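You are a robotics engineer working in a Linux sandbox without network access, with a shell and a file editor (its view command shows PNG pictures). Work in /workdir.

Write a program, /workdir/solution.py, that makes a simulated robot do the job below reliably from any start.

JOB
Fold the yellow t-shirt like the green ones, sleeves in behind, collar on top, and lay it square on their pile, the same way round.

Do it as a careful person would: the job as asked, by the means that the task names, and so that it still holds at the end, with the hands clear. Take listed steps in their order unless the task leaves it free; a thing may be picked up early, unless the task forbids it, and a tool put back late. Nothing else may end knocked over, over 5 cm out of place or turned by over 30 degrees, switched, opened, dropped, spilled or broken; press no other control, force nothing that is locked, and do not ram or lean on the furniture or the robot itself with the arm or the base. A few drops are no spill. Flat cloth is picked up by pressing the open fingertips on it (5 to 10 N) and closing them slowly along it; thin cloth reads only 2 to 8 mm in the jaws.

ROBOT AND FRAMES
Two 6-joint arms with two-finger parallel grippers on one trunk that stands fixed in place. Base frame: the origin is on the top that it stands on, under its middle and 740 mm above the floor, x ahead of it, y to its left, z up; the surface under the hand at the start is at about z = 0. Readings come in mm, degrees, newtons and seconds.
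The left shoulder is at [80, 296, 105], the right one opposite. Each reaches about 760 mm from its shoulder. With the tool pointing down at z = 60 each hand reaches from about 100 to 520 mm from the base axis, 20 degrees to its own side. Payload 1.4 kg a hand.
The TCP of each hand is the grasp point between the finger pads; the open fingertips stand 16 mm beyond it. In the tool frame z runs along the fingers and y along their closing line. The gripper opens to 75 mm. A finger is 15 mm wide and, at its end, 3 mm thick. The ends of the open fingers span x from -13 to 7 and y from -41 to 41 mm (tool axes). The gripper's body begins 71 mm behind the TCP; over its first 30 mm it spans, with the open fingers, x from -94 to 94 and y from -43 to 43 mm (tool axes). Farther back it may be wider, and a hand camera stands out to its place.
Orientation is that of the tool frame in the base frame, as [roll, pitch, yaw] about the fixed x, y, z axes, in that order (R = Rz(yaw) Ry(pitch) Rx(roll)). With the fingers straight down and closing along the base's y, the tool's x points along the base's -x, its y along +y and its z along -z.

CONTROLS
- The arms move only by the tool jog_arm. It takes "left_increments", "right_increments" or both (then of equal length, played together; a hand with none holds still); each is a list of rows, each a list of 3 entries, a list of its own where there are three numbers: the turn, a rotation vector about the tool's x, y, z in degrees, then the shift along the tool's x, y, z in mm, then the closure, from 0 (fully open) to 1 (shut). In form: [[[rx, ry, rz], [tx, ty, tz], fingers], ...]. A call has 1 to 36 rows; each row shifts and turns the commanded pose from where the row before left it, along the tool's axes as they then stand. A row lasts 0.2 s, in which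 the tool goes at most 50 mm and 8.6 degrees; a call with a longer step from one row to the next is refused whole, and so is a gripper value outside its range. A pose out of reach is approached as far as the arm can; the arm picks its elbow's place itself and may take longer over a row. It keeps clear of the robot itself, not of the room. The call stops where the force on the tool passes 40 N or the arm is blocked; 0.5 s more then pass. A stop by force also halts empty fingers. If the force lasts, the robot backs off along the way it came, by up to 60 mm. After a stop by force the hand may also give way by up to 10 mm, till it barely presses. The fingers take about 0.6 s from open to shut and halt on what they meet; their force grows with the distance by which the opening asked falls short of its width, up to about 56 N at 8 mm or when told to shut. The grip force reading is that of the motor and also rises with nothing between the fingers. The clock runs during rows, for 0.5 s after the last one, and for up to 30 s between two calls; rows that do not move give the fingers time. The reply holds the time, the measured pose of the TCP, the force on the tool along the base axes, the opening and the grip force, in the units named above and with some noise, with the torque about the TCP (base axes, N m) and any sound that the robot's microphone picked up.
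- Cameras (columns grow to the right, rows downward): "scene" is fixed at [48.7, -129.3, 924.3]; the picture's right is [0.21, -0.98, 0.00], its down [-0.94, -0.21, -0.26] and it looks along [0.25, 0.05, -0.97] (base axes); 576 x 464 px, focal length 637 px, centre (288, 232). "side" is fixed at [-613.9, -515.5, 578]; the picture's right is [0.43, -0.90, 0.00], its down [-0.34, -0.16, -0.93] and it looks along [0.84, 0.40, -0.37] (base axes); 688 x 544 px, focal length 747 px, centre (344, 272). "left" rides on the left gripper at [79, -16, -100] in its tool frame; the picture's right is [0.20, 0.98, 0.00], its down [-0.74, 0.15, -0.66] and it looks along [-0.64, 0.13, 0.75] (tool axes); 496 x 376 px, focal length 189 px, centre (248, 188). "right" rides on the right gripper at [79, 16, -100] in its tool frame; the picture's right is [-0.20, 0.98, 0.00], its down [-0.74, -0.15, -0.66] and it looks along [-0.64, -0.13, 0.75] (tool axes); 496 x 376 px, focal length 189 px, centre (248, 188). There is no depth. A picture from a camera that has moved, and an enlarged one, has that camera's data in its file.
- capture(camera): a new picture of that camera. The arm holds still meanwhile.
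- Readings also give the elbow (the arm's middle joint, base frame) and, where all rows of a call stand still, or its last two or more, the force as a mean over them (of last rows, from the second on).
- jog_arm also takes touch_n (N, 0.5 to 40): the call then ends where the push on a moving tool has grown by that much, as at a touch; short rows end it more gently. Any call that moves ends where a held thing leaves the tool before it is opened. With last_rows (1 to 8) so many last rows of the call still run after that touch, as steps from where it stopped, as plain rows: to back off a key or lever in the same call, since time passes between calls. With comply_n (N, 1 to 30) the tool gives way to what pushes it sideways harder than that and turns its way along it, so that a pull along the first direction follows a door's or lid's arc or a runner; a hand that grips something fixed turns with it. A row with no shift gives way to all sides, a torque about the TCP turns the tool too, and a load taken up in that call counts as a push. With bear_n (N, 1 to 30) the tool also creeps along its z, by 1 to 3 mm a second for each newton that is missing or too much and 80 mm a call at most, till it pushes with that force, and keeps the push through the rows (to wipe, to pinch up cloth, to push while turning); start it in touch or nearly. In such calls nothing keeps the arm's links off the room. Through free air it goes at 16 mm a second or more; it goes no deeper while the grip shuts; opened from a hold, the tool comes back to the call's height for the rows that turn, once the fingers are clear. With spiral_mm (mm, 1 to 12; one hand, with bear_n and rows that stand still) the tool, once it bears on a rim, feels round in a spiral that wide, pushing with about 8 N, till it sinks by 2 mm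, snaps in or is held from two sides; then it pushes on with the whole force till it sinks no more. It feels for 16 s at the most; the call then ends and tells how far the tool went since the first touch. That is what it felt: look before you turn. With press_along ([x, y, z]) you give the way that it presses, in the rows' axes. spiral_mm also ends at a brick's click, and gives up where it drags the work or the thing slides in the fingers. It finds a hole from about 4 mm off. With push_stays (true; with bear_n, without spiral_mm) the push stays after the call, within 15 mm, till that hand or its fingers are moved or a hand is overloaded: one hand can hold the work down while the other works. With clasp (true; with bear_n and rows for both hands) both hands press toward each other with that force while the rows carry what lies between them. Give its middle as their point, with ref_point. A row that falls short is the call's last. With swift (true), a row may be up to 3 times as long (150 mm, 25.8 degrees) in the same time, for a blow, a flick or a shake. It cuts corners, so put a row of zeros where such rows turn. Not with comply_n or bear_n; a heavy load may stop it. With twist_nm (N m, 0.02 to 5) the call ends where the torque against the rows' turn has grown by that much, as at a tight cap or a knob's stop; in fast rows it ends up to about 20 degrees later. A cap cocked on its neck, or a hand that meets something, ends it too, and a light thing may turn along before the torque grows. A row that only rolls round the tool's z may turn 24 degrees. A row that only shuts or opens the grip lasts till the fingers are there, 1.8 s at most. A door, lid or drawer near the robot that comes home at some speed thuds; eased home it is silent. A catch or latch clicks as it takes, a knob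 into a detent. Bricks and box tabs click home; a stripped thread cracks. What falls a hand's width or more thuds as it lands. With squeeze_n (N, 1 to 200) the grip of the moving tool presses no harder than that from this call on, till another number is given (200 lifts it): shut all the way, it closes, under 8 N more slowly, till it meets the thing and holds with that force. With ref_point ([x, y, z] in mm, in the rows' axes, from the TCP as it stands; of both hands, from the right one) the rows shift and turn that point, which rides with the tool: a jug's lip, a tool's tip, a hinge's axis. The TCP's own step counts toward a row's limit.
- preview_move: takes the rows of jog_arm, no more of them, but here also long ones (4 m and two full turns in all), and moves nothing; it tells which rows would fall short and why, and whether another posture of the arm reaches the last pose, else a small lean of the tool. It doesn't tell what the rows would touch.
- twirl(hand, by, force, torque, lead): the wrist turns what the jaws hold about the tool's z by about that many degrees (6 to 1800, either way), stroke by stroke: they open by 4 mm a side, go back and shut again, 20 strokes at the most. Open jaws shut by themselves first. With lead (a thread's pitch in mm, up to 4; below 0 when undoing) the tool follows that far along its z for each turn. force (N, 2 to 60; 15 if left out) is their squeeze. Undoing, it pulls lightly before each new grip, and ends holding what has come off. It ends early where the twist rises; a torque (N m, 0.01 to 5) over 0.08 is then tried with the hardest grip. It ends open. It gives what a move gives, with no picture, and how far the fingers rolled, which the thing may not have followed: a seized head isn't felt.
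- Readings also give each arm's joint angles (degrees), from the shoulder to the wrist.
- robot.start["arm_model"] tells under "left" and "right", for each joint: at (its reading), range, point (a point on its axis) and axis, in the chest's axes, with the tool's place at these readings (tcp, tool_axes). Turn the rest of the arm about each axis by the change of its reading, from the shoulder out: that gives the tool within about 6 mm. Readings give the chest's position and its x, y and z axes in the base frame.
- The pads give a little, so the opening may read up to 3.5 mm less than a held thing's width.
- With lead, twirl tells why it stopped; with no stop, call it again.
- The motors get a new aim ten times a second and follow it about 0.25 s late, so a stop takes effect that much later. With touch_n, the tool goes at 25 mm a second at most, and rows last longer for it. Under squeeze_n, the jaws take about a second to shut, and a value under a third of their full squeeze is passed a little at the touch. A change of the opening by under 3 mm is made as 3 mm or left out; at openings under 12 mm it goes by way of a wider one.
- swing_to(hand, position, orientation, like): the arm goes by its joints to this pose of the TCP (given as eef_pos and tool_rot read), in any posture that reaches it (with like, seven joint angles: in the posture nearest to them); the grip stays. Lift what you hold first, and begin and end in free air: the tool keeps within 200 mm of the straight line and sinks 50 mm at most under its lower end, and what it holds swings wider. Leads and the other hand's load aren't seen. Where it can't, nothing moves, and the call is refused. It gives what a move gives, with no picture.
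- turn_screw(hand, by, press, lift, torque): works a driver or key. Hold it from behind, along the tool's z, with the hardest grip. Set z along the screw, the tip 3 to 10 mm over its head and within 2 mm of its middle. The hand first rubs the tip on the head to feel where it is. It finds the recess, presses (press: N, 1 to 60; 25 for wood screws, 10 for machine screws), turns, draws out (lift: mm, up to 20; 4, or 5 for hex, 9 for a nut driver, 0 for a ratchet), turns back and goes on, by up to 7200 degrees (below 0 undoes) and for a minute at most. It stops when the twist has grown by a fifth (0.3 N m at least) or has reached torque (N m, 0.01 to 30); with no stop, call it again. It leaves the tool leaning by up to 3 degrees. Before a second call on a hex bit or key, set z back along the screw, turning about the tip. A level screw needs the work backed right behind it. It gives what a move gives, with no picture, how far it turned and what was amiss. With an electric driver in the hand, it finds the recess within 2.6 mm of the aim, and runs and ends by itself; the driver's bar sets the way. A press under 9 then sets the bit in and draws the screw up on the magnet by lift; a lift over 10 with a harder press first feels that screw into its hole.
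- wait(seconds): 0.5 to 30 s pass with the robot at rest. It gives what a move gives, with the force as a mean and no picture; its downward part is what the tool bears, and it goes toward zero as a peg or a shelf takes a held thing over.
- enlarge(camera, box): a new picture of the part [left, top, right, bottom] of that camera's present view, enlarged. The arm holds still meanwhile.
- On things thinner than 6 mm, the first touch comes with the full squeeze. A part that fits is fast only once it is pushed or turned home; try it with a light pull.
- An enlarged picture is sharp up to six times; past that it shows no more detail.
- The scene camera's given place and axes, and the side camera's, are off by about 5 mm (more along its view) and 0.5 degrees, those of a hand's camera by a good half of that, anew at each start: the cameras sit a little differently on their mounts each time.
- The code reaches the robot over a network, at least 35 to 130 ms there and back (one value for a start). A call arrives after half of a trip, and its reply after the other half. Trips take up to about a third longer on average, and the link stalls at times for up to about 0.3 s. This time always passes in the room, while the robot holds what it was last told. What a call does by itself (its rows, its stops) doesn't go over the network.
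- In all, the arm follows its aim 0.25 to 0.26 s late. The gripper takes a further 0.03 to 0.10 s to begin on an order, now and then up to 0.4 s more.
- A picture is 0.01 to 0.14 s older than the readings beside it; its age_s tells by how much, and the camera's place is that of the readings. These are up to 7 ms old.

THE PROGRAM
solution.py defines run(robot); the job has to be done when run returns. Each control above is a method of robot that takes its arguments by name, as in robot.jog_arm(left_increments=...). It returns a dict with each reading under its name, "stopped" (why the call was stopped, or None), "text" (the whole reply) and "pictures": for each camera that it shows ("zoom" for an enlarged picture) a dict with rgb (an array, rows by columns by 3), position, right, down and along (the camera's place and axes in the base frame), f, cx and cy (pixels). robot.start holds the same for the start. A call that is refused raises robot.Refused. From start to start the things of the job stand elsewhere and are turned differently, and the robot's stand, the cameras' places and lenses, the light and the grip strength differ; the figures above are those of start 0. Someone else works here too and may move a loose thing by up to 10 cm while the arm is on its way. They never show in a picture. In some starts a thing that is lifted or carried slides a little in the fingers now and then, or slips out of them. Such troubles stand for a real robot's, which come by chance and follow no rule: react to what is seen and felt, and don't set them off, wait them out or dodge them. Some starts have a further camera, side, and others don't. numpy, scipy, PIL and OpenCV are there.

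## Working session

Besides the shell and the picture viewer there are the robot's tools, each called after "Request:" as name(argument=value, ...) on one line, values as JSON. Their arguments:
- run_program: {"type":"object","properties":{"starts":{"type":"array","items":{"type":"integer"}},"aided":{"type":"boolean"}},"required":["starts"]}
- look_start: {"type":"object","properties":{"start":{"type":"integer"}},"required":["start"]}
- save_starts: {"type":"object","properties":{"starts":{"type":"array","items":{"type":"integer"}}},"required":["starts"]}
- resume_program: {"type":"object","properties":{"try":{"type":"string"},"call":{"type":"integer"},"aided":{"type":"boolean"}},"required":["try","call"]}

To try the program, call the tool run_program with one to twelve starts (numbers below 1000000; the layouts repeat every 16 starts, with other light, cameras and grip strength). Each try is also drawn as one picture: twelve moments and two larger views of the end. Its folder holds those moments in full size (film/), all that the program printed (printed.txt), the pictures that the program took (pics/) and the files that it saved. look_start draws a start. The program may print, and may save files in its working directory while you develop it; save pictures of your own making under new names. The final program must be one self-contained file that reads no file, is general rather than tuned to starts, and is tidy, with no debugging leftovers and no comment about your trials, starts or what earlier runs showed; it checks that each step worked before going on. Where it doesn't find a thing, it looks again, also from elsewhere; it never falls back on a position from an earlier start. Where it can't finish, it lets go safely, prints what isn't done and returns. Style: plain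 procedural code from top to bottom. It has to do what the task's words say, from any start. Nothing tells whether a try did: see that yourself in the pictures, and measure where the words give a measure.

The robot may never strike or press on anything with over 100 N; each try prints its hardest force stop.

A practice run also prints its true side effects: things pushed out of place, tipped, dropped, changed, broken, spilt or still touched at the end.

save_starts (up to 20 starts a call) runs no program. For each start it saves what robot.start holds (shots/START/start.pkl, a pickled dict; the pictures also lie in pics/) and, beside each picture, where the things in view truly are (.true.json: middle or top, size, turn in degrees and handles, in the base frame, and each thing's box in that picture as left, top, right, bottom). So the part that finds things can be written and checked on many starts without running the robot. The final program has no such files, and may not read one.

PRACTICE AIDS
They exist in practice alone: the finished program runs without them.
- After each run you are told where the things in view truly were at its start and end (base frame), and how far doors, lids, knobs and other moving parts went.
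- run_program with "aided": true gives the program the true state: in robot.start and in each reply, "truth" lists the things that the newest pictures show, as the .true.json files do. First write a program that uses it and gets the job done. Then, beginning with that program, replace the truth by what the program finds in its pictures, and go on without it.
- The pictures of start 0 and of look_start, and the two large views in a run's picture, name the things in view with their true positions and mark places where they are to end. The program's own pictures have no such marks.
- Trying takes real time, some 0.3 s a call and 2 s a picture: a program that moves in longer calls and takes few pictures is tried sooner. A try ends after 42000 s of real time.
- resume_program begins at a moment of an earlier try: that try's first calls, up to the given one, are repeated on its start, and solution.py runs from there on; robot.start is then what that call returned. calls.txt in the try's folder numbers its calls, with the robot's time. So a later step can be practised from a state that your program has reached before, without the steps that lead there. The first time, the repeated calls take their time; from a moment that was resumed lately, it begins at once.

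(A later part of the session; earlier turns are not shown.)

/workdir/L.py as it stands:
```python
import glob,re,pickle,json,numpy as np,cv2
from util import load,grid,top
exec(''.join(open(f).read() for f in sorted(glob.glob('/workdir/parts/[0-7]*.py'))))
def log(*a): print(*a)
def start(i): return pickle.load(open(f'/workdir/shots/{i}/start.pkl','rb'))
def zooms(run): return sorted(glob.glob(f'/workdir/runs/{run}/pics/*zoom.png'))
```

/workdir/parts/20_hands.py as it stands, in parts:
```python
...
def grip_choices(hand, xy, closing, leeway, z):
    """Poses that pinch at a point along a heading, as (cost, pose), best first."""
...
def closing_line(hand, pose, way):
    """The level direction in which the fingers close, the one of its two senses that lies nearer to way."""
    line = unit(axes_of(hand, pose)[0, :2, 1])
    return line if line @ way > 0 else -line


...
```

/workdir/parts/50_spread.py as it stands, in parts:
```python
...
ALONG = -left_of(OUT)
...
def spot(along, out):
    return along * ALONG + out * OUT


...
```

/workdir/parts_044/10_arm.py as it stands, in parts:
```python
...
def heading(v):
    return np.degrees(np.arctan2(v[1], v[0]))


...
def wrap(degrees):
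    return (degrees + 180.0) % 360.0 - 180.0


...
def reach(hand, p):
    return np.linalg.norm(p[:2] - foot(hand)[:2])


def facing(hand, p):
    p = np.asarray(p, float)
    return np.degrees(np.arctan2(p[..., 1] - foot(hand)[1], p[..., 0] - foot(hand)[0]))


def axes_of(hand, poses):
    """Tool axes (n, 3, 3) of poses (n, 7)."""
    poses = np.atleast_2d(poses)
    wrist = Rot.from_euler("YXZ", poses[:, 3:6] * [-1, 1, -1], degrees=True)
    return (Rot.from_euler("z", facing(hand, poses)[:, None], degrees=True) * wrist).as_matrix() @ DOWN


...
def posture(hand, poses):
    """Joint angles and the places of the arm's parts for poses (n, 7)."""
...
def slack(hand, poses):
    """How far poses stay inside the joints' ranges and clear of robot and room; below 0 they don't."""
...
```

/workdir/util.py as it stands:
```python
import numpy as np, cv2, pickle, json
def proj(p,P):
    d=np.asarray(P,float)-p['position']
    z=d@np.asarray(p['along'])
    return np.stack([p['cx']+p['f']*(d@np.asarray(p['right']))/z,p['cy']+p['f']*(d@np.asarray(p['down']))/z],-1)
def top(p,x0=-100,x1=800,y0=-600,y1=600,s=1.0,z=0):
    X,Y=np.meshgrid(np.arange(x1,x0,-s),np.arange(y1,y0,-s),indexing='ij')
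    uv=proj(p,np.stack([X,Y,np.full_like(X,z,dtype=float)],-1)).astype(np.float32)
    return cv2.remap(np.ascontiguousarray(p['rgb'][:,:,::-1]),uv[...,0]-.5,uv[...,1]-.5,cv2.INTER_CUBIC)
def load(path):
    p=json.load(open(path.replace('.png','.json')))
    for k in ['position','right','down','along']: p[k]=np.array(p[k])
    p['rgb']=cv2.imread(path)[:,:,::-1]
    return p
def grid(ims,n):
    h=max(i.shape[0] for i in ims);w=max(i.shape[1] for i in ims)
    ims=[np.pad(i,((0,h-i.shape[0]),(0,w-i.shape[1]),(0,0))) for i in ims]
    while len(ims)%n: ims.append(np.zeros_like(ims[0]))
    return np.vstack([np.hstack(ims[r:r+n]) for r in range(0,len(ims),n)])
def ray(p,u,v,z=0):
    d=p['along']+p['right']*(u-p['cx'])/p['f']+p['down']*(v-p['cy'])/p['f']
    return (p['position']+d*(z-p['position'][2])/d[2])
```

View /workdir/v/a.png

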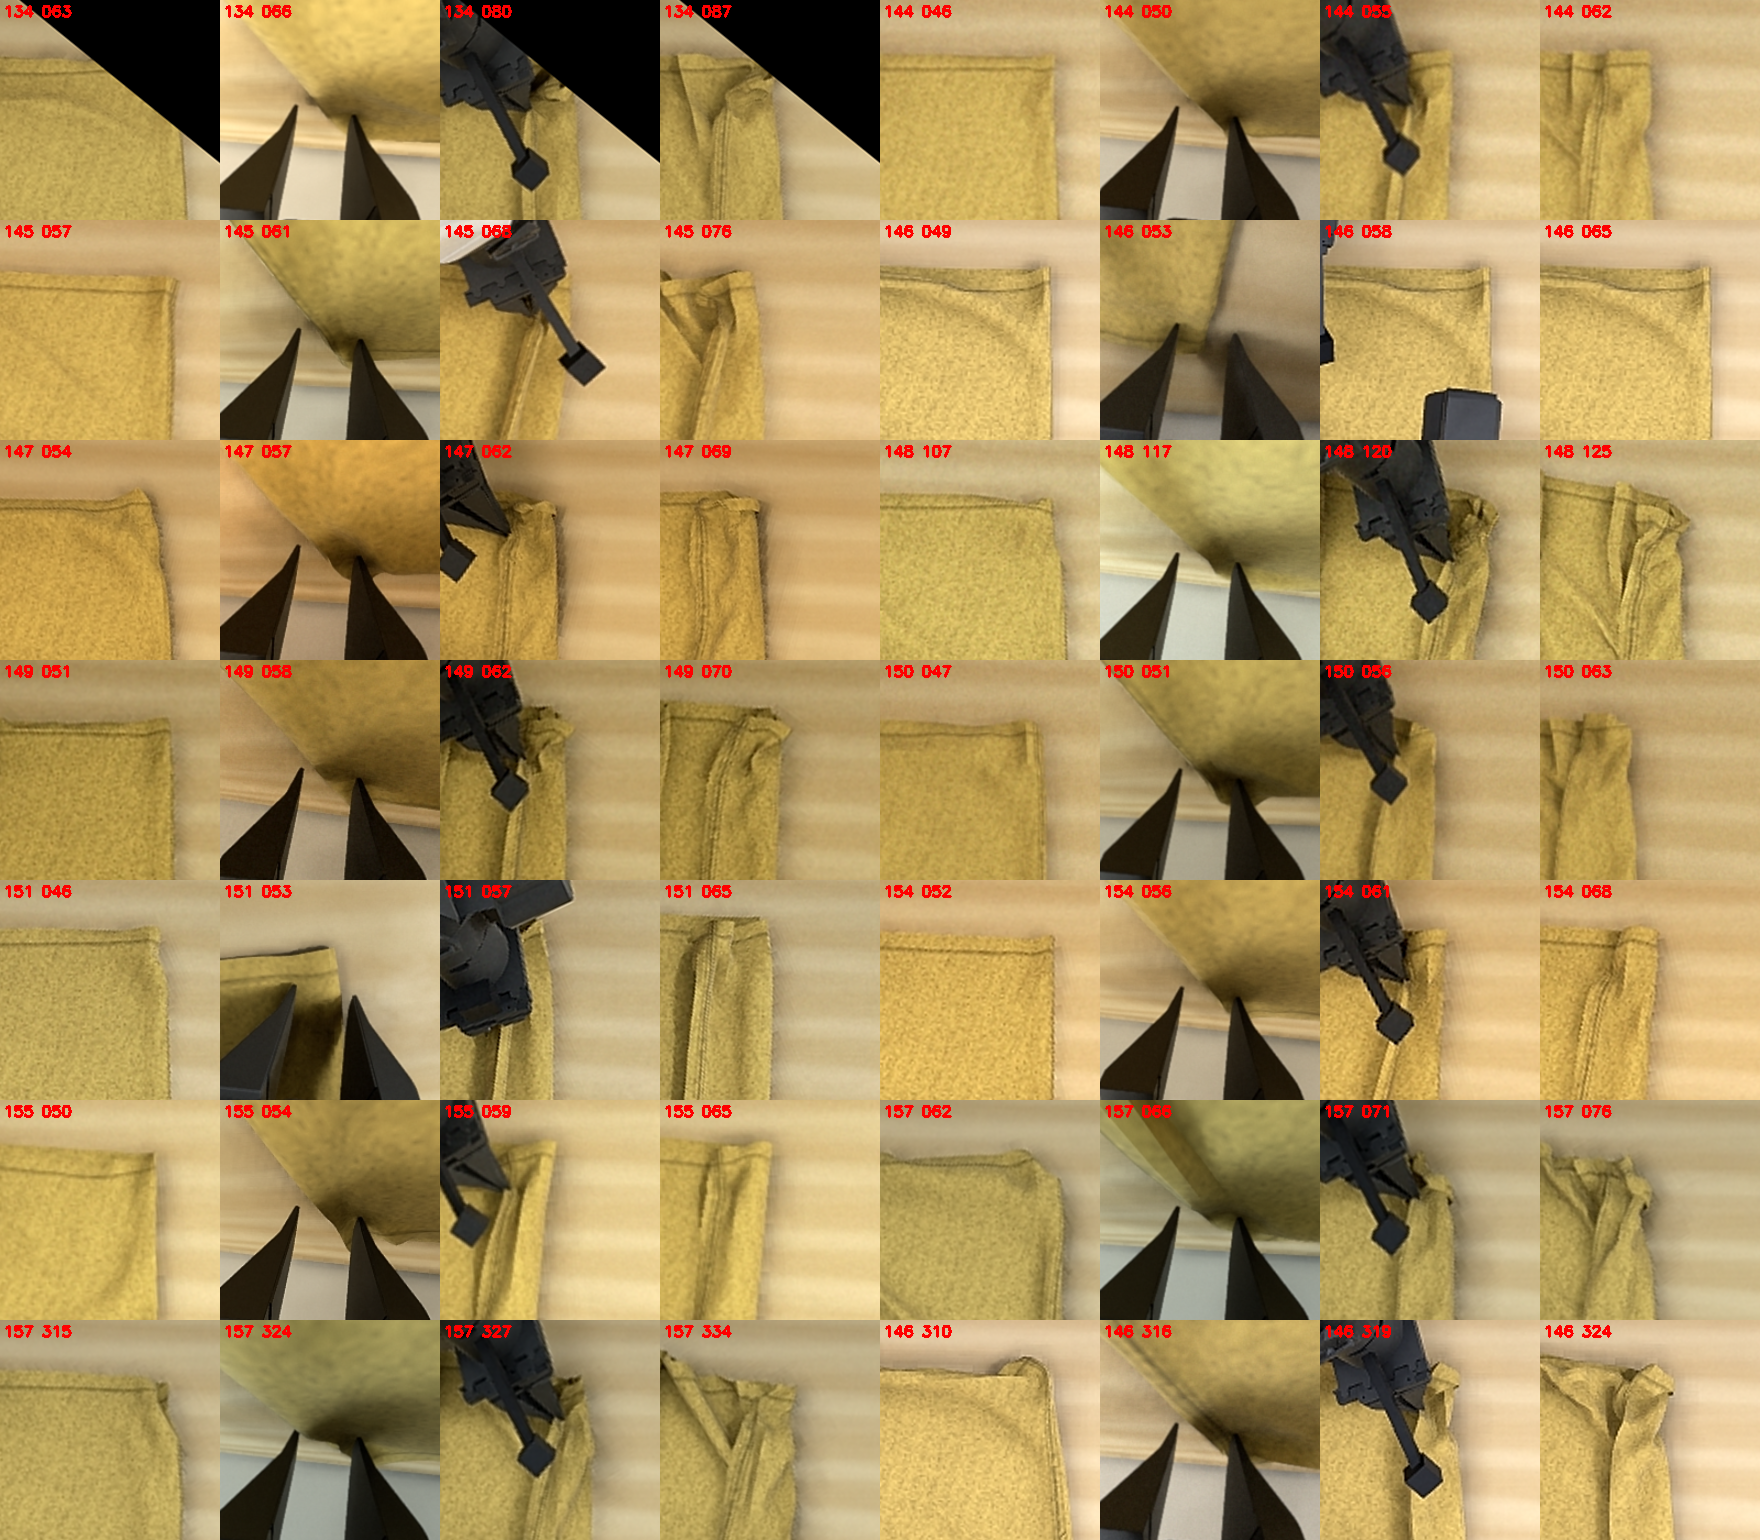

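```bash
cd /workdir && python - <<'E'
from L import *
for t,n in ((345,410),(355,410),(365,410),(355,400),(355,420),(375,410)):
  for skew in (0,):
    xy=spot(t,n); ch=grip_choices('left',xy,heading(ALONG)+skew,30.0,0.0)
    print(t,n,round(reach('left',xy)),round(float(facing('left',xy))-heading(ALONG)))
    seen=set()
    for c,p in ch:
        ask=round(wrap(heading(closing_line('left',p,ALONG))-heading(ALONG))/5)*5; key=(ask,p[5]>40)
        if key in seen: continue
        seen.add(key); A=axes_of('left',p)[0]
        print('    cost',round(c),'askew',ask,p[3:6].round(),'y rise',round(np.degrees(np.arcsin(A[2,1]*np.sign(A[:2,1]@ALONG)))),'x rise',round(np.degrees(np.arcsin(A[2,0]))),'joints',posture('left',p)[0].round()[0,3:],'slack',slack('left',p).round(1))
E
```

```text
345 410 535 17
    cost 85 askew -30 [ 27.  23. -38.] y rise 0 x rise -35 joints [ 40.  64. -43.] slack [8.]
    cost 86 askew -15 [ 14.  21. 124.] y rise 0 x rise 25 joints [ 56.  67. 112.] slack [1.]
    cost 116 askew -35 [ 25.   9. -39.] y rise 9 x rise -25 joints [ 41.  81. -39.] slack [19.7]
    cost 118 askew -5 [ 14.  11. 109.] y rise 10 x rise 15 joints [ 54.  77. 101.] slack [7.6]
    cost 122 askew -20 [ 22.  15. -53.] y rise 9 x rise -25 joints [ 46.  74. -55.] slack [13.7]
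    cost 133 askew -5 [ 22.  29. -64.] y rise 8 x rise -35 joints [ 48.  58. -72.] slack [8.4]
    cost 143 askew 0 [ 19.  -6. -74.] y rise 20 x rise 0 joints [ 49.  98. -68.] slack [7.9]
    cost 144 askew 0 [ 19.  -6. 106.] y rise 20 x rise 0 joints [ 42.  95. 103.] slack [5.5]
    cost 151 askew 15 [ 20.  -1. -88.] y rise 20 x rise 0 joints [ 44.  92. -83.] slack [14.4]
    cost 151 askew 15 [20. -1. 92.] y rise 20 x rise 0 joints [43. 89. 87.] slack [14.]
    cost 154 askew 30 [20.  5. 77.] y rise 20 x rise 0 joints [48. 83. 71.] slack [13.9]
    cost 155 askew 30 [  20.    5. -103.] y rise 20 x rise 0 joints [ 42.  87. -99.] slack [13.5]
    cost 156 askew -40 [ 32.   1. -38.] y rise 18 x rise -25 joints [ 28.  90. -36.] slack [18.5]
    cost 160 askew 10 [ 21.   9. -85.] y rise 20 x rise -10 joints [ 43.  82. -83.] slack [23.1]
    cost 161 askew -25 [ 30.   9. -51.] y rise 18 x rise -25 joints [ 29.  81. -51.] slack [18.5]
    cost 161 askew 20 [ 20. -10.  88.] y rise 20 x rise -10 joints [ 44. 100.  87.] slack [5.9]
    cost 161 askew 10 [21.  9. 95.] y rise 20 x rise 10 joints [43. 78. 87.] slack [21.5]
    cost 161 askew 20 [ 20. -10. -92.] y rise 20 x rise 10 joints [ 45. 103. -83.] slack [1.9]
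    cost 163 askew 35 [22. -5. 74.] y rise 20 x rise -10 joints [42. 93. 71.] slack [17.5]
    cost 164 askew -10 [ 27.  16. -65.] y rise 18 x rise -25 joints [ 33.  73. -67.] slack [18.5]
    cost 164 askew 35 [  22.   -5. -106.] y rise 20 x rise 10 joints [  38.   97. -100.] slack [13.4]
    cost 165 askew -45 [ 43.  10. -32.] y rise 15 x rise -40 joints [  6.  80. -33.] slack [1.5]
    cost 166 askew 25 [ 18.  14. -99.] y rise 20 x rise -10 joints [  47.   76. -100.] slack [13.2]
    cost 166 askew -10 [ 27.  16. 115.] y rise 18 x rise 25 joints [ 29.  69. 105.] slack [8.4]
    cost 174 askew -15 [ 35.  29. -57.] y rise 15 x rise -40 joints [ 24.  57. -64.] slack [1.5]
    cost 174 askew 5 [ 23.  23. -79.] y rise 18 x rise -25 joints [ 42.  66. -83.] slack [18.5]
    cost 175 askew 5 [ 23.  23. 101.] y rise 18 x rise 25 joints [43. 63. 87.] slack [12.5]
    cost 176 askew 40 [ 26. -18.  68.] y rise 18 x rise -25 joints [ 35. 109.  70.] slack [9.1]
355 410 544 16
    cost 87 askew -30 [ 27.  23. -38.] y rise 0 x rise -35 joints [ 42.  64. -43.] slack [8.]
    cost 94 askew -15 [ 17.  25. 125.] y rise 0 x rise 30 joints [ 53.  62. 111.] slack [1.7]
    cost 119 askew -35 [ 25.   9. -39.] y rise 9 x rise -25 joints [ 43.  81. -40.] slack [10.6]
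    cost 129 askew -20 [ 25.  19. -52.] y rise 9 x rise -30 joints [ 42.  69. -55.] slack [14.2]
    cost 130 askew -5 [ 18.  20. 112.] y rise 9 x rise 25 joints [ 52.  66. 100.] slack [5.8]
    cost 148 askew 0 [ 19.  -6. 105.] y rise 20 x rise 0 joints [ 44.  95. 103.] slack [5.5]
    cost 155 askew 15 [ 20.  -0. -89.] y rise 20 x rise 0 joints [ 46.  92. -84.] slack [14.4]
    cost 155 askew 15 [20. -0. 91.] y rise 20 x rise 0 joints [45. 89. 87.] slack [14.]
    cost 155 askew -5 [ 22.   3. -71.] y rise 20 x rise -10 joints [ 44.  88. -68.] slack [15.5]
    cost 158 askew -40 [ 32.   1. -39.] y rise 18 x rise -25 joints [ 29.  90. -37.] slack [18.5]
    cost 159 askew 30 [  19.    5. -103.] y rise 20 x rise 0 joints [  44.   86. -100.] slack [13.1]
    cost 162 askew 30 [21.  0. 76.] y rise 20 x rise -5 joints [47. 88. 71.] slack [9.1]
    cost 164 askew -25 [ 30.   9. -52.] y rise 18 x rise -25 joints [ 30.  81. -51.] slack [18.5]
    cost 164 askew 10 [ 20.   9. -85.] y rise 20 x rise -10 joints [ 45.  82. -84.] slack [20.9]
    cost 164 askew 20 [ 20. -10.  88.] y rise 20 x rise -10 joints [46. 99. 87.] slack [5.9]
    cost 165 askew 10 [20.  9. 95.] y rise 20 x rise 10 joints [45. 78. 87.] slack [20.1]
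    cost 165 askew 20 [ 20. -10. -92.] y rise 20 x rise 10 joints [ 47. 103. -84.] slack [2.1]
    cost 167 askew 35 [22. -4. 74.] y rise 20 x rise -10 joints [44. 93. 71.] slack [17.2]
    cost 167 askew -45 [ 43.  10. -32.] y rise 15 x rise -40 joints [  7.  80. -33.] slack [1.5]
    cost 167 askew -10 [ 27.  17. -65.] y rise 18 x rise -25 joints [ 35.  73. -67.] slack [18.5]
    cost 168 askew 35 [  22.   -4. -106.] y rise 20 x rise 10 joints [  39.   97. -100.] slack [12.9]
    cost 169 askew -10 [ 27.  17. 115.] y rise 18 x rise 25 joints [ 30.  69. 104.] slack [8.5]
    cost 169 askew 25 [  18.   14. -100.] y rise 20 x rise -10 joints [  49.   76. -100.] slack [12.9]
    cost 177 askew -15 [ 35.  29. -57.] y rise 15 x rise -40 joints [ 25.  57. -64.] slack [1.5]
    cost 178 askew 5 [ 22.  23. -80.] y rise 18 x rise -25 joints [ 44.  66. -84.] slack [18.5]
    cost 179 askew 5 [ 22.  23. 100.] y rise 18 x rise 25 joints [45. 63. 87.] slack [12.5]
    cost 179 askew 40 [ 27. -18.  68.] y rise 18 x rise -25 joints [ 37. 109.  70.] slack [9.1]
    cost 191 askew 0 [ 26.  37. -72.] y rise 15 x rise -40 joints [ 44.  50. -83.] slack [1.5]
365 410 554 16
    cost 93 askew -30 [ 31.  26. -36.] y rise 0 x rise -40 joints [ 36.  60. -43.] slack [2.1]
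    cost 105 askew -15 [ 23.  33. 128.] y rise 0 x rise 40 joints [ 46.  52. 111.] slack [2.2]
    cost 125 askew -35 [ 29.  12. -38.] y rise 9 x rise -30 joints [ 37.  77. -39.] slack [14.2]
    cost 135 askew -20 [ 29.  23. -50.] y rise 8 x rise -35 joints [ 38.  65. -55.] slack [8.4]
    cost 146 askew -5 [ 24.  34. 117.] y rise 8 x rise 40 joints [47. 51. 99.] slack [2.8]
    cost 151 askew 0 [ 19.  -5. 105.] y rise 20 x rise 0 joints [ 46.  95. 103.] slack [5.5]
    cost 158 askew 15 [20. -0. 91.] y rise 20 x rise 0 joints [47. 89. 87.] slack [8.2]
    cost 161 askew -40 [ 32.   2. -39.] y rise 18 x rise -25 joints [ 31.  90. -37.] slack [18.5]
    cost 162 askew 30 [  19.    5. -103.] y rise 20 x rise 0 joints [  46.   86. -100.] slack [12.8]
    cost 163 askew -5 [ 24.   8. -70.] y rise 19 x rise -15 joints [ 43.  83. -68.] slack [12.1]
    cost 167 askew -25 [ 30.   9. -52.] y rise 18 x rise -25 joints [ 32.  81. -52.] slack [18.5]
    cost 169 askew -45 [ 43.  10. -33.] y rise 15 x rise -40 joints [  8.  79. -33.] slack [1.5]
    cost 171 askew -10 [ 27.  17. -65.] y rise 18 x rise -25 joints [ 37.  72. -67.] slack [18.5]
    cost 171 askew 35 [  22.   -4. -106.] y rise 20 x rise 10 joints [  41.   97. -101.] slack [12.5]
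    cost 173 askew 10 [ 21.  14. -84.] y rise 19 x rise -15 joints [ 47.  76. -84.] slack [8.9]
    cost 173 askew -10 [ 27.  17. 115.] y rise 18 x rise 25 joints [ 32.  69. 104.] slack [8.6]
    cost 174 askew 35 [23. -9. 72.] y rise 19 x rise -15 joints [44. 98. 70.] slack [12.3]
    cost 181 askew -15 [ 35.  29. -57.] y rise 15 x rise -40 joints [ 27.  57. -64.] slack [1.5]
    cost 182 askew 5 [ 22.  23. -80.] y rise 18 x rise -25 joints [ 47.  66. -84.] slack [9.4]
    cost 182 askew 40 [ 27. -18.  67.] y rise 18 x rise -25 joints [ 38. 109.  69.] slack [9.1]
    cost 195 askew 0 [ 26.  37. -73.] y rise 15 x rise -40 joints [ 46.  50. -83.] slack [1.5]
355 400 542 15
    cost 88 askew -30 [ 26.  24. -39.] y rise 0 x rise -35 joints [ 42.  64. -45.] slack [8.]
    cost 94 askew -15 [ 16.  26. 124.] y rise 0 x rise 30 joints [ 54.  62. 110.] slack [3.]
    cost 119 askew -35 [ 25.  10. -40.] y rise 9 x rise -25 joints [ 42.  80. -41.] slack [13.9]
    cost 129 askew -20 [ 25.  20. -53.] y rise 9 x rise -30 joints [ 42.  69. -56.] slack [14.2]
    cost 130 askew -5 [ 17.  21. 111.] y rise 9 x rise 25 joints [52. 66. 98.] slack [5.9]
    cost 147 askew 0 [ 19.  -5. 105.] y rise 20 x rise 0 joints [ 44.  94. 102.] slack [10.5]
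    cost 150 askew 0 [ 21.  -1. -74.] y rise 20 x rise -5 joints [ 47.  92. -69.] slack [10.7]
    cost 153 askew 15 [ 20.  -0. -90.] y rise 20 x rise 0 joints [ 45.  92. -85.] slack [19.4]
    cost 153 askew 15 [20. -0. 90.] y rise 20 x rise 0 joints [45. 88. 86.] slack [19.]
    cost 154 askew -5 [ 22.   4. -72.] y rise 20 x rise -10 joints [ 44.  87. -69.] slack [19.7]
    cost 157 askew 5 [ 17. -14. 101.] y rise 20 x rise -10 joints [ 49. 105. 102.] slack [2.2]
    cost 157 askew 30 [  19.    5. -104.] y rise 20 x rise 0 joints [  44.   86. -101.] slack [12.1]
    cost 158 askew -40 [ 32.   2. -40.] y rise 18 x rise -25 joints [ 29.  89. -37.] slack [18.5]
    cost 161 askew 30 [21.  0. 75.] y rise 20 x rise -5 joints [47. 88. 70.] slack [11.6]
    cost 163 askew 10 [ 20.   9. -86.] y rise 20 x rise -10 joints [ 45.  81. -85.] slack [24.5]
    cost 163 askew 20 [ 20. -10.  87.] y rise 20 x rise -10 joints [45. 99. 86.] slack [10.9]
    cost 163 askew 10 [20.  9. 94.] y rise 20 x rise 10 joints [45. 78. 86.] slack [21.5]
    cost 164 askew 20 [ 20. -10. -93.] y rise 20 x rise 10 joints [ 46. 102. -85.] slack [7.5]
    cost 164 askew -25 [ 30.  10. -52.] y rise 18 x rise -25 joints [ 30.  80. -52.] slack [18.5]
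    cost 165 askew 35 [22. -4. 73.] y rise 20 x rise -10 joints [44. 93. 70.] slack [20.2]
    cost 167 askew 35 [  22.   -4. -107.] y rise 20 x rise 10 joints [  39.   96. -101.] slack [11.9]
    cost 167 askew -10 [ 27.  17. -66.] y rise 18 x rise -25 joints [ 35.  72. -68.] slack [18.5]
    cost 167 askew -45 [ 43.  10. -33.] y rise 15 x rise -40 joints [  7.  79. -34.] slack [1.5]
    cost 168 askew 25 [  17.   14. -101.] y rise 20 x rise -10 joints [  49.   76. -101.] slack [11.8]
    cost 169 askew -10 [ 27.  17. 114.] y rise 18 x rise 25 joints [ 31.  68. 103.] slack [9.7]
    cost 177 askew -15 [ 34.  29. -58.] y rise 15 x rise -40 joints [ 26.  57. -65.] slack [1.5]
    cost 177 askew 5 [ 22.  23. -81.] y rise 18 x rise -25 joints [ 45.  65. -85.] slack [18.5]
    cost 177 askew 25 [ 22. -24.  81.] y rise 18 x rise -25 joints [ 45. 115.  86.] slack [1.6]
    cost 178 askew 40 [ 27. -17.  67.] y rise 18 x rise -25 joints [ 36. 108.  69.] slack [13.6]
355 420 547 17
    cost 87 askew -30 [ 27.  23. -37.] y rise 0 x rise -35 joints [ 42.  65. -42.] slack [8.]
    cost 94 askew -15 [ 17.  25. 126.] y rise 0 x rise 30 joints [ 53.  62. 113.] slack [0.4]
    cost 122 askew -35 [ 29.  12. -37.] y rise 9 x rise -30 joints [ 35.  77. -38.] slack [14.2]
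    cost 129 askew -20 [ 26.  19. -51.] y rise 9 x rise -30 joints [ 42.  70. -54.] slack [14.2]
    cost 135 askew -5 [ 20.  25. 115.] y rise 9 x rise 30 joints [ 49.  61. 101.] slack [10.9]
    cost 153 askew 0 [ 21.  -1. 108.] y rise 20 x rise 5 joints [ 42.  90. 104.] slack [5.2]
    cost 156 askew 15 [ 20.  -1. -88.] y rise 20 x rise 0 joints [ 47.  93. -83.] slack [9.4]
    cost 156 askew -5 [ 22.   3. -70.] y rise 20 x rise -10 joints [ 45.  88. -67.] slack [10.9]
    cost 156 askew 15 [20. -1. 92.] y rise 20 x rise 0 joints [46. 89. 88.] slack [9.]
    cost 158 askew -40 [ 32.   1. -38.] y rise 18 x rise -25 joints [ 30.  90. -36.] slack [17.6]
    cost 160 askew 30 [  20.    4. -102.] y rise 20 x rise 0 joints [ 45.  87. -99.] slack [14.2]
    cost 164 askew -25 [ 30.   9. -51.] y rise 18 x rise -25 joints [ 30.  82. -50.] slack [18.5]
    cost 165 askew 10 [ 21.   9. -84.] y rise 20 x rise -10 joints [ 46.  82. -83.] slack [16.9]
    cost 166 askew 10 [21.  9. 96.] y rise 20 x rise 10 joints [45. 79. 88.] slack [18.3]
    cost 167 askew -45 [ 43.   9. -32.] y rise 15 x rise -40 joints [  7.  80. -32.] slack [1.5]
    cost 168 askew -10 [ 28.  16. -64.] y rise 18 x rise -25 joints [ 35.  73. -66.] slack [18.5]
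    cost 168 askew 35 [22. -5. 75.] y rise 20 x rise -10 joints [45. 94. 72.] slack [12.5]
    cost 169 askew 35 [  22.   -5. -105.] y rise 20 x rise 10 joints [ 40.  97. -99.] slack [8.5]
    cost 170 askew -10 [ 28.  16. 116.] y rise 18 x rise 25 joints [ 30.  69. 106.] slack [7.3]
    cost 171 askew 25 [ 18.  14. -99.] y rise 20 x rise -10 joints [ 49.  76. -99.] slack [13.7]
    cost 178 askew -15 [ 35.  28. -56.] y rise 15 x rise -40 joints [ 25.  58. -63.] slack [1.5]
    cost 179 askew 5 [ 23.  22. -79.] y rise 18 x rise -25 joints [ 44.  66. -82.] slack [18.5]
    cost 180 askew 5 [ 23.  22. 101.] y rise 18 x rise 25 joints [45. 63. 89.] slack [12.5]
    cost 181 askew 40 [ 26. -18.  69.] y rise 18 x rise -25 joints [ 38. 109.  71.] slack [4.1]
    cost 191 askew 0 [ 27.  36. -71.] y rise 15 x rise -40 joints [ 43.  50. -82.] slack [1.5]
375 410 564 16
    cost 130 askew -35 [ 33.  16. -36.] y rise 8 x rise -35 joints [ 31.  73. -39.] slack [8.4]
    cost 141 askew -20 [ 32.  27. -48.] y rise 8 x rise -40 joints [ 35.  60. -54.] slack [2.5]
    cost 160 askew 0 [ 21.  -1. 107.] y rise 20 x rise 5 joints [ 45.  89. 102.] slack [10.2]
    cost 163 askew -40 [ 32.   2. -39.] y rise 18 x rise -25 joints [ 33.  89. -37.] slack [18.5]
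    cost 164 askew -5 [ 22.   4. 108.] y rise 20 x rise 10 joints [ 42.  84. 103.] slack [10.3]
    cost 170 askew -25 [ 30.  10. -52.] y rise 18 x rise -25 joints [ 34.  81. -52.] slack [18.5]
    cost 171 askew 30 [  21.    0. -105.] y rise 20 x rise 5 joints [  45.   91. -101.] slack [12.3]
    cost 171 askew -5 [ 25.  12. -68.] y rise 19 x rise -20 joints [ 42.  77. -68.] slack [8.2]
    cost 172 askew -45 [ 43.  10. -33.] y rise 15 x rise -40 joints [ 10.  79. -34.] slack [1.5]
    cost 174 askew -10 [ 27.  17. -66.] y rise 18 x rise -25 joints [ 39.  72. -67.] slack [16.9]
    cost 175 askew 35 [  22.   -4. -107.] y rise 20 x rise 10 joints [  43.   97. -101.] slack [12.1]
    cost 176 askew -10 [ 27.  17. 114.] y rise 18 x rise 25 joints [ 34.  69. 104.] slack [8.7]
    cost 178 askew -30 [ 40.  20. -44.] y rise 15 x rise -40 joints [ 16.  67. -48.] slack [1.5]
    cost 184 askew -15 [ 34.  29. -58.] y rise 15 x rise -40 joints [ 29.  57. -64.] slack [1.5]
    cost 186 askew 40 [ 27. -18.  67.] y rise 18 x rise -25 joints [ 40. 108.  69.] slack [9.1]
    cost 187 askew -15 [ 34.  29. 122.] y rise 15 x rise 40 joints [ 25.  53. 108.] slack [1.]
```

```bash
cd /workdir && wc -l parts/*.py && cat parts/00*.py parts/05_dev.py parts/10_arm.py 2>/dev/null
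```

```text
   45 parts/05_dev.py
  245 parts/10_arm.py
  250 parts/20_hands.py
  204 parts/30_sight.py
   95 parts/40_pile.py
  261 parts/50_spread.py
  200 parts/60_fold.py
   79 parts/65_slide.py
  275 parts/70_stack.py
   54 parts/80_job.py
 1708 total
CAP = 620.0
AGAIN = True
import numpy as np; np.set_printoptions(suppress=True, linewidth=250)
def log(*a):
    with open("log.txt", "a") as f:
        print(*a, file=f)


def check_paths(paths):
    if last["time"] > CAP and not room.get("capped"):
        room["capped"] = True
        raise Unfinished("time cap")
    for h, p in paths.items():
        s = slack(h, p)
        if s.min() < -2.5: log("REACH", h, s.min().round(1), p[s.argmin()].round())
    both = [paths.get(h, aim[h][None]) for h in SIDE]
    n = max(len(b) for b in both)
    g = arms_apart(*[b[np.minimum(np.arange(n), len(b) - 1)] for b in both])
    if g.min() < 22: log("ARMS", g.min().round(), g.argmin(), n, [b[min(g.argmin(), len(b) - 1), :6].round().astype(int).tolist() for b in both])


def show(tag="", hands=("left", "right")):
    log(tag, last["time"], *[f"{h[0]} {measured(h)[:6].round().astype(int).tolist()} e{(measured(h)-aim[h])[:3].round().astype(int).tolist()} gap {last[h+'_finger_gap']}".replace(", ", ",") for h in hands])


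def told(r):
    for t in r.get("truth", []):
        if "yellow" in t["name"]:
            log("   truth", str([t["own_corners"], t["neck"], t["lies_open"], t["top_z"], t["corners"]]).replace(".0,", ",").replace(".0]", "]").replace(" ", ""))
        elif "green" in t["name"] and room.get(("green", t["centre"][2] > 20)) != t["centre"]:
            room["green", t["centre"][2] > 20] = t["centre"]; log("   green", t["centre"], t["yaw"] + 90, t["tilt"])


def boxed(b):
    log("BOX", last["time"], b["middle"].round(), round(heading(b["axis"])), b["size"].round(), round(b["fill"], 2), round(b["out"]))


def peek(robot):
    p = 0.5 * (aim["left"][:3] + aim["right"][:3]); p[2] = max(p[2] - 110, 60)
    if room.get("side"):
        u, z = project(room["side"], p); r = 230 * room["side"]["f"] / z
        told(robot.enlarge(camera="side", box=[int(max(0, u[0] - r)), int(max(0, u[1] - r)), int(min(688, u[0] + r)), int(min(544, u[1] + r))]))
    told(robot.capture(camera="right")); robot.capture(camera="left")


import cv2
import numpy as np
from scipy import interpolate, ndimage, optimize, spatial
from scipy.spatial.transform import Rotation as Rot

# ---------------------------------------------------------------- the arms
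# A hand's pose is [x, y, z, tilt, lean, spin, closure]: the fingertips stand at x, y, z; the fingers
# tilt from straight down away from the arm's base, lean sideways, and spin about themselves.

SIDE = {"left": 1.0, "right": -1.0}
OTHER = {"left": "right", "right": "left"}
DOWN = np.diag([-1.0, 1.0, -1.0])
UPPER_ARM, FOREARM, FOREARM_BEND = 264.0, 252.2, 13.76
WRIST, HAND, HAND_OFFSET = 74.0, 165.7, 44.5
FINGERTIPS = np.array([-3.0, 0.0, 16.0])
JOINT_LOW = np.array([-135.0, -83.0, 7.0, -84.0, 8.0, -113.0])
JOINT_HIGH = np.array([135.0, 113.0, 169.0, 84.0, 172.0, 113.0])
MAST = np.array([[0.0, 0.0, 0.0], [0.0, 0.0, 70.0], [-200.0, 0.0, 750.0]])
UP = np.array([0.0, 0.0, 1.0])

room = {"wall": (np.array([0.70, 0.714, 0.0]), 541.0)}
aim = {}
last = {}


class Unfinished(Exception):
    """The job cannot go on; the message tells why."""


def unit(v):
    return np.asarray(v, float) / max(np.linalg.norm(v), 1e-9)


def heading(v):
    return np.degrees(np.arctan2(v[1], v[0]))


def toward(degrees):
    return np.array([np.cos(np.radians(degrees)), np.sin(np.radians(degrees))])


def left_of(v):
    return np.array([-v[1], v[0]])


def wrap(degrees):
    return (degrees + 180.0) % 360.0 - 180.0


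def foot(hand):
    return np.array([60.0, 300.0 * SIDE[hand], 0.0])


def reach(hand, p):
    return np.linalg.norm(p[:2] - foot(hand)[:2])


def facing(hand, p):
    p = np.asarray(p, float)
    return np.degrees(np.arctan2(p[..., 1] - foot(hand)[1], p[..., 0] - foot(hand)[0]))


def axes_of(hand, poses):
    """Tool axes (n, 3, 3) of poses (n, 7)."""
    poses = np.atleast_2d(poses)
    wrist = Rot.from_euler("YXZ", poses[:, 3:6] * [-1, 1, -1], degrees=True)
    return (Rot.from_euler("z", facing(hand, poses)[:, None], degrees=True) * wrist).as_matrix() @ DOWN


def pose_of(hand, p, axes, closure):
    """The pose with the fingertips at p and these tool axes; or one pose for each of many axes."""
    turned = Rot.from_euler("z", -facing(hand, p), degrees=True) * Rot.from_matrix(axes @ DOWN)
    poses = np.zeros(np.shape(axes)[:-2] + (7,))
    poses[..., :3], poses[..., 3:6], poses[..., 6] = p, turned.as_euler("YXZ", degrees=True) * [-1, 1, -1], closure
    return poses


def posture(hand, poses):
    """Joint angles and the places of the arm's parts for poses (n, 7)."""
    poses = np.atleast_2d(poses)
    R = axes_of(hand, poses)
    p = poses[:, :3] - R @ FINGERTIPS
    x, z = R[:, :, 0], R[:, :, 2]
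    root = foot(hand) + 105.0 * UP
    w = p - HAND_OFFSET * x - HAND * z - root
    yaw = np.arctan2(w[:, 1], w[:, 0])
    out = np.stack([np.cos(yaw), np.sin(yaw), 0 * yaw], 1)
    pitch = np.arctan2((z * out).sum(1), z[:, 2]) % (2 * np.pi)
    r = (w * out).sum(1) - 20.0 - WRIST * np.sin(pitch)
    h = w[:, 2] - WRIST * np.cos(pitch)
    cosine = (r * r + h * h - UPPER_ARM ** 2 - FOREARM ** 2) / (2 * UPPER_ARM * FOREARM)
    bend = np.arccos(np.clip(cosine, -1, 1))
    shoulder = np.arctan2(r, h) - np.arctan2(FOREARM * np.sin(bend), UPPER_ARM + FOREARM * np.cos(bend))
    elbow = bend + np.radians(FOREARM_BEND)
    x0 = np.cos(pitch)[:, None] * out - np.sin(pitch)[:, None] * UP
    roll = np.arctan2((x * np.cross(z, x0)).sum(1), (x * x0).sum(1))
    swing = np.arccos(np.clip((z * np.cross(UP, out)).sum(1), -1, 1))
    angles = np.degrees(np.stack([yaw, shoulder, elbow, pitch - shoulder - elbow, swing, roll], 1))
    parts = {
        "shoulder": root + 20.0 * out,
        "elbow": root + (20.0 + UPPER_ARM * np.sin(shoulder))[:, None] * out + UPPER_ARM * np.cos(shoulder)[:, None] * UP,
        "wrist": root + (20.0 + r)[:, None] * out + h[:, None] * UP,
        "cuff": root + w,
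        "body": p + R @ np.array([-44.0, 0.0, -90.0]),
        "camera": p + R @ np.array([79.0, -16.0 * SIDE[hand], -100.0]),
        "motor": root + w - 50.0 * x0,
        "tip": poses[:, :3],
    }
    return angles, 200.0 * (np.interp(poses[:, 2], [15.0, 40.0, 160.0], [0.68, 0.84, 0.95]) - cosine), parts


def segment_distance(p, a, b):
    d = b - a
    s = np.clip(((p - a) * d).sum(-1) / (d * d).sum(-1), 0, 1)
    return np.linalg.norm(p - a - s[..., None] * d, axis=-1)


def slack(hand, poses):
    """How far poses stay inside the joints' ranges and clear of robot and room; below 0 they don't."""
    angles, stretch, parts = posture(hand, poses)
    normal, wall = room["wall"]
    gaps = [segment_distance(parts["camera"], parts["shoulder"], parts["elbow"]) - 62.0,
            np.linalg.norm(parts["camera"] - parts["shoulder"], axis=1) - 85.0,
            parts["camera"][:, 2] - 32.0, parts["body"][:, 2] - 48.0]
    for name, radius in (("tip", 22.0), ("camera", 28.0), ("body", 62.0), ("cuff", 50.0), ("motor", 45.0), ("wrist", 55.0)):
        at = parts[name]
        gaps += [wall - 10.0 - radius - at @ normal,
                 segment_distance(at, foot(hand), foot(hand) + 105.0 * UP) - 45.0 - radius,
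                 segment_distance(at, MAST[0], MAST[1]) - 55.0 - radius,
                 segment_distance(at, MAST[1], MAST[2]) - 28.0 - radius]
    in_range = np.minimum(angles - JOINT_LOW, JOINT_HIGH - angles).min(1)
    return np.minimum(np.minimum(in_range, stretch), np.min(gaps, axis=0) / 2.0)


def arm_balls(hand, poses):
    """The arm as a chain of balls: middles (n, m, 3) and radii (m)."""
    parts = posture(hand, poses)[2]
    balls = [(parts["camera"], 26.0), (parts["body"], 60.0), (parts["cuff"], 48.0), (parts["motor"], 42.0), (parts["tip"], 14.0),
             (0.5 * (parts["tip"] + parts["body"]), 38.0)]
    for a, b in (("shoulder", "elbow"), ("elbow", "wrist")):
        balls += [(parts[a] + s * (parts[b] - parts[a]) + 20.0 * UP, 48.0) for s in (0.25, 0.5, 0.75, 1.0)]
    return np.stack([b[0] for b in balls], 1), np.array([b[1] for b in balls])


def arms_apart(left, right):
    """The gap between the two arms for paired poses."""
    a, ra = arm_balls("left", left)
    b, rb = arm_balls("right", right)
    return (np.linalg.norm(a[:, :, None] - b[:, None], axis=3) - ra[:, None] - rb).min((1, 2))


def within_reach(hand, poses):
    """The poses, each with its tilt changed as little as the arm needs."""
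    poses = np.array(np.atleast_2d(poses), float)
    changes = np.array(sorted(np.arange(-60.0, 121.0, 3.0), key=abs))
    tried = np.repeat(poses[:, None], len(changes), 1)
    tried[:, :, 3] += changes
    room_left = slack(hand, tried.reshape(-1, 7)).reshape(len(poses), -1)
    return tried[np.arange(len(poses)), np.argmax(np.minimum(room_left, 0.0), axis=1)]


def plan_paths(routes, speed):
    """One pose a row for each hand, through its waypoints; the hands pass their waypoints together."""
    count = max(len(r) for r in routes.values())
    points = {h: np.array([aim[h]] + [r[min(i, len(r) - 1)] for i in range(count)], float)
              for h, r in routes.items()}
    spans = np.max([np.abs(np.diff(w, axis=0) * [1, 1, 1, 3, 3, 3, 60]).max(1) for w in points.values()], axis=0)
    marks = np.concatenate([[0.0]] + [i + np.linspace(0, 1, int(s / 12.0) + 2)[1:] for i, s in enumerate(spans)])
    fine, cost = {}, np.full(len(marks) - 1, 1e-4)
    for hand, w in points.items():
        path = within_reach(hand, np.stack([np.interp(marks, np.arange(count + 1), c) for c in w.T], 1))
        path[1:-1, 3] = ndimage.uniform_filter1d(path[:, 3], 3, mode="nearest")[1:-1]
        path[0] = w[0]
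        R = Rot.from_matrix(axes_of(hand, path))
        turn = np.degrees((R[:-1].inv() * R[1:]).magnitude())
        shift = np.linalg.norm(np.diff(path[:, :3] - R.apply(FINGERTIPS), axis=0), axis=1)
        cost = np.max([cost, shift / (0.2 * speed), turn / (8.0 if speed <= 245 else 16.0), np.abs(np.diff(path[:, 6])) / 0.34], axis=0)
        fine[hand] = path
    clock = np.concatenate([[0.0], np.cumsum(cost)])
    ticks = np.linspace(0, clock[-1], int(np.ceil(clock[-1] - 1e-6)) + 1)[1:]
    return {h: np.stack([np.interp(ticks, clock, c) for c in path.T], 1) for h, path in fine.items()}


def measured(hand):
    axes = Rot.from_euler("xyz", last[hand + "_tool_rot"], degrees=True).as_matrix()
    gap = last[hand + "_finger_gap"]
    closure = 1.0 if gap < 12.0 else opening(gap)
    return pose_of(hand, np.array(last[hand + "_eef_pos"], float) + axes @ FINGERTIPS, axes, closure)


def anchor(robot, hand):
    """Makes the commanded pose known again: the hand is sent to where it stands."""
    aim[hand] = measured(hand)
    try:
        last.update(robot.swing_to(hand=hand, position=last[hand + "_eef_pos"], orientation=last[hand + "_tool_rot"]))
    except robot.Refused as e:
        log("ANCHOR", e)  # DEV
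        pass


def rows_of(hand, path):
    """The rows that take a hand from where it is aimed through a path's poses."""
    poses = np.vstack([aim[hand], path])
    R = Rot.from_matrix(axes_of(hand, poses))
    turns = (R[:-1].inv() * R[1:]).as_rotvec(degrees=True)
    shifts = R[:-1].inv().apply(np.diff(poses[:, :3] - R.apply(FINGERTIPS), axis=0))
    return [[t.tolist(), s.tolist(), float(np.clip(c, 0, 1))] for t, s, c in zip(turns, shifts, poses[1:, 6])]


def play(robot, paths):
    """Sends the hands along paths of one pose a row. False if the robot stopped short."""
    count = max(len(p) for p in paths.values())
    paths = {h: np.asarray(p)[np.minimum(np.arange(count), len(p) - 1)] for h, p in paths.items()}
    for first in range(0, count, 36):
        rows = {hand + "_increments": rows_of(hand, path[first:first + 36]) for hand, path in paths.items()}
        swift = any(np.linalg.norm(turn) > 8.55 or np.linalg.norm(shift) > 49.5 for some in rows.values() for turn, shift, _ in some)
        reply = robot.jog_arm(**rows, **({"swift": True} if swift else {}))
        last.update(reply)
        for hand, path in paths.items():
            aim[hand] = np.array(path[first:first + 36][-1])
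        if reply["stopped"] or any("out of reach" in key for key in reply):
            log("STOP", reply["stopped"], [str(v)[:90] for k, v in reply.items() if "out of reach" in k], [(measured(h)[:3].round().tolist(), last[h + "_force"]) for h in paths])  # DEV
            for hand in paths:
                anchor(robot, hand)
            return False
    return True


def move(robot, routes, speed=240.0, rest=0):
    paths = plan_paths(routes, speed)
    check_paths(paths)  # DEV
    return play(robot, {h: np.vstack([p] + [p[-1:]] * rest) for h, p in paths.items()})


def changed(pose, xy=None, z=None, tilt=None, lean=None, spin=None, closure=None):
    """A copy of a pose with some of its values replaced."""
    pose = np.array(pose, float)
    for where, value in ((slice(0, 2), xy), (2, z), (3, tilt), (4, lean), (5, spin), (6, closure)):
        if value is not None:
            pose[where] = value
    return pose


def opening(mm):
    return 1.0 - mm / 75.0
```

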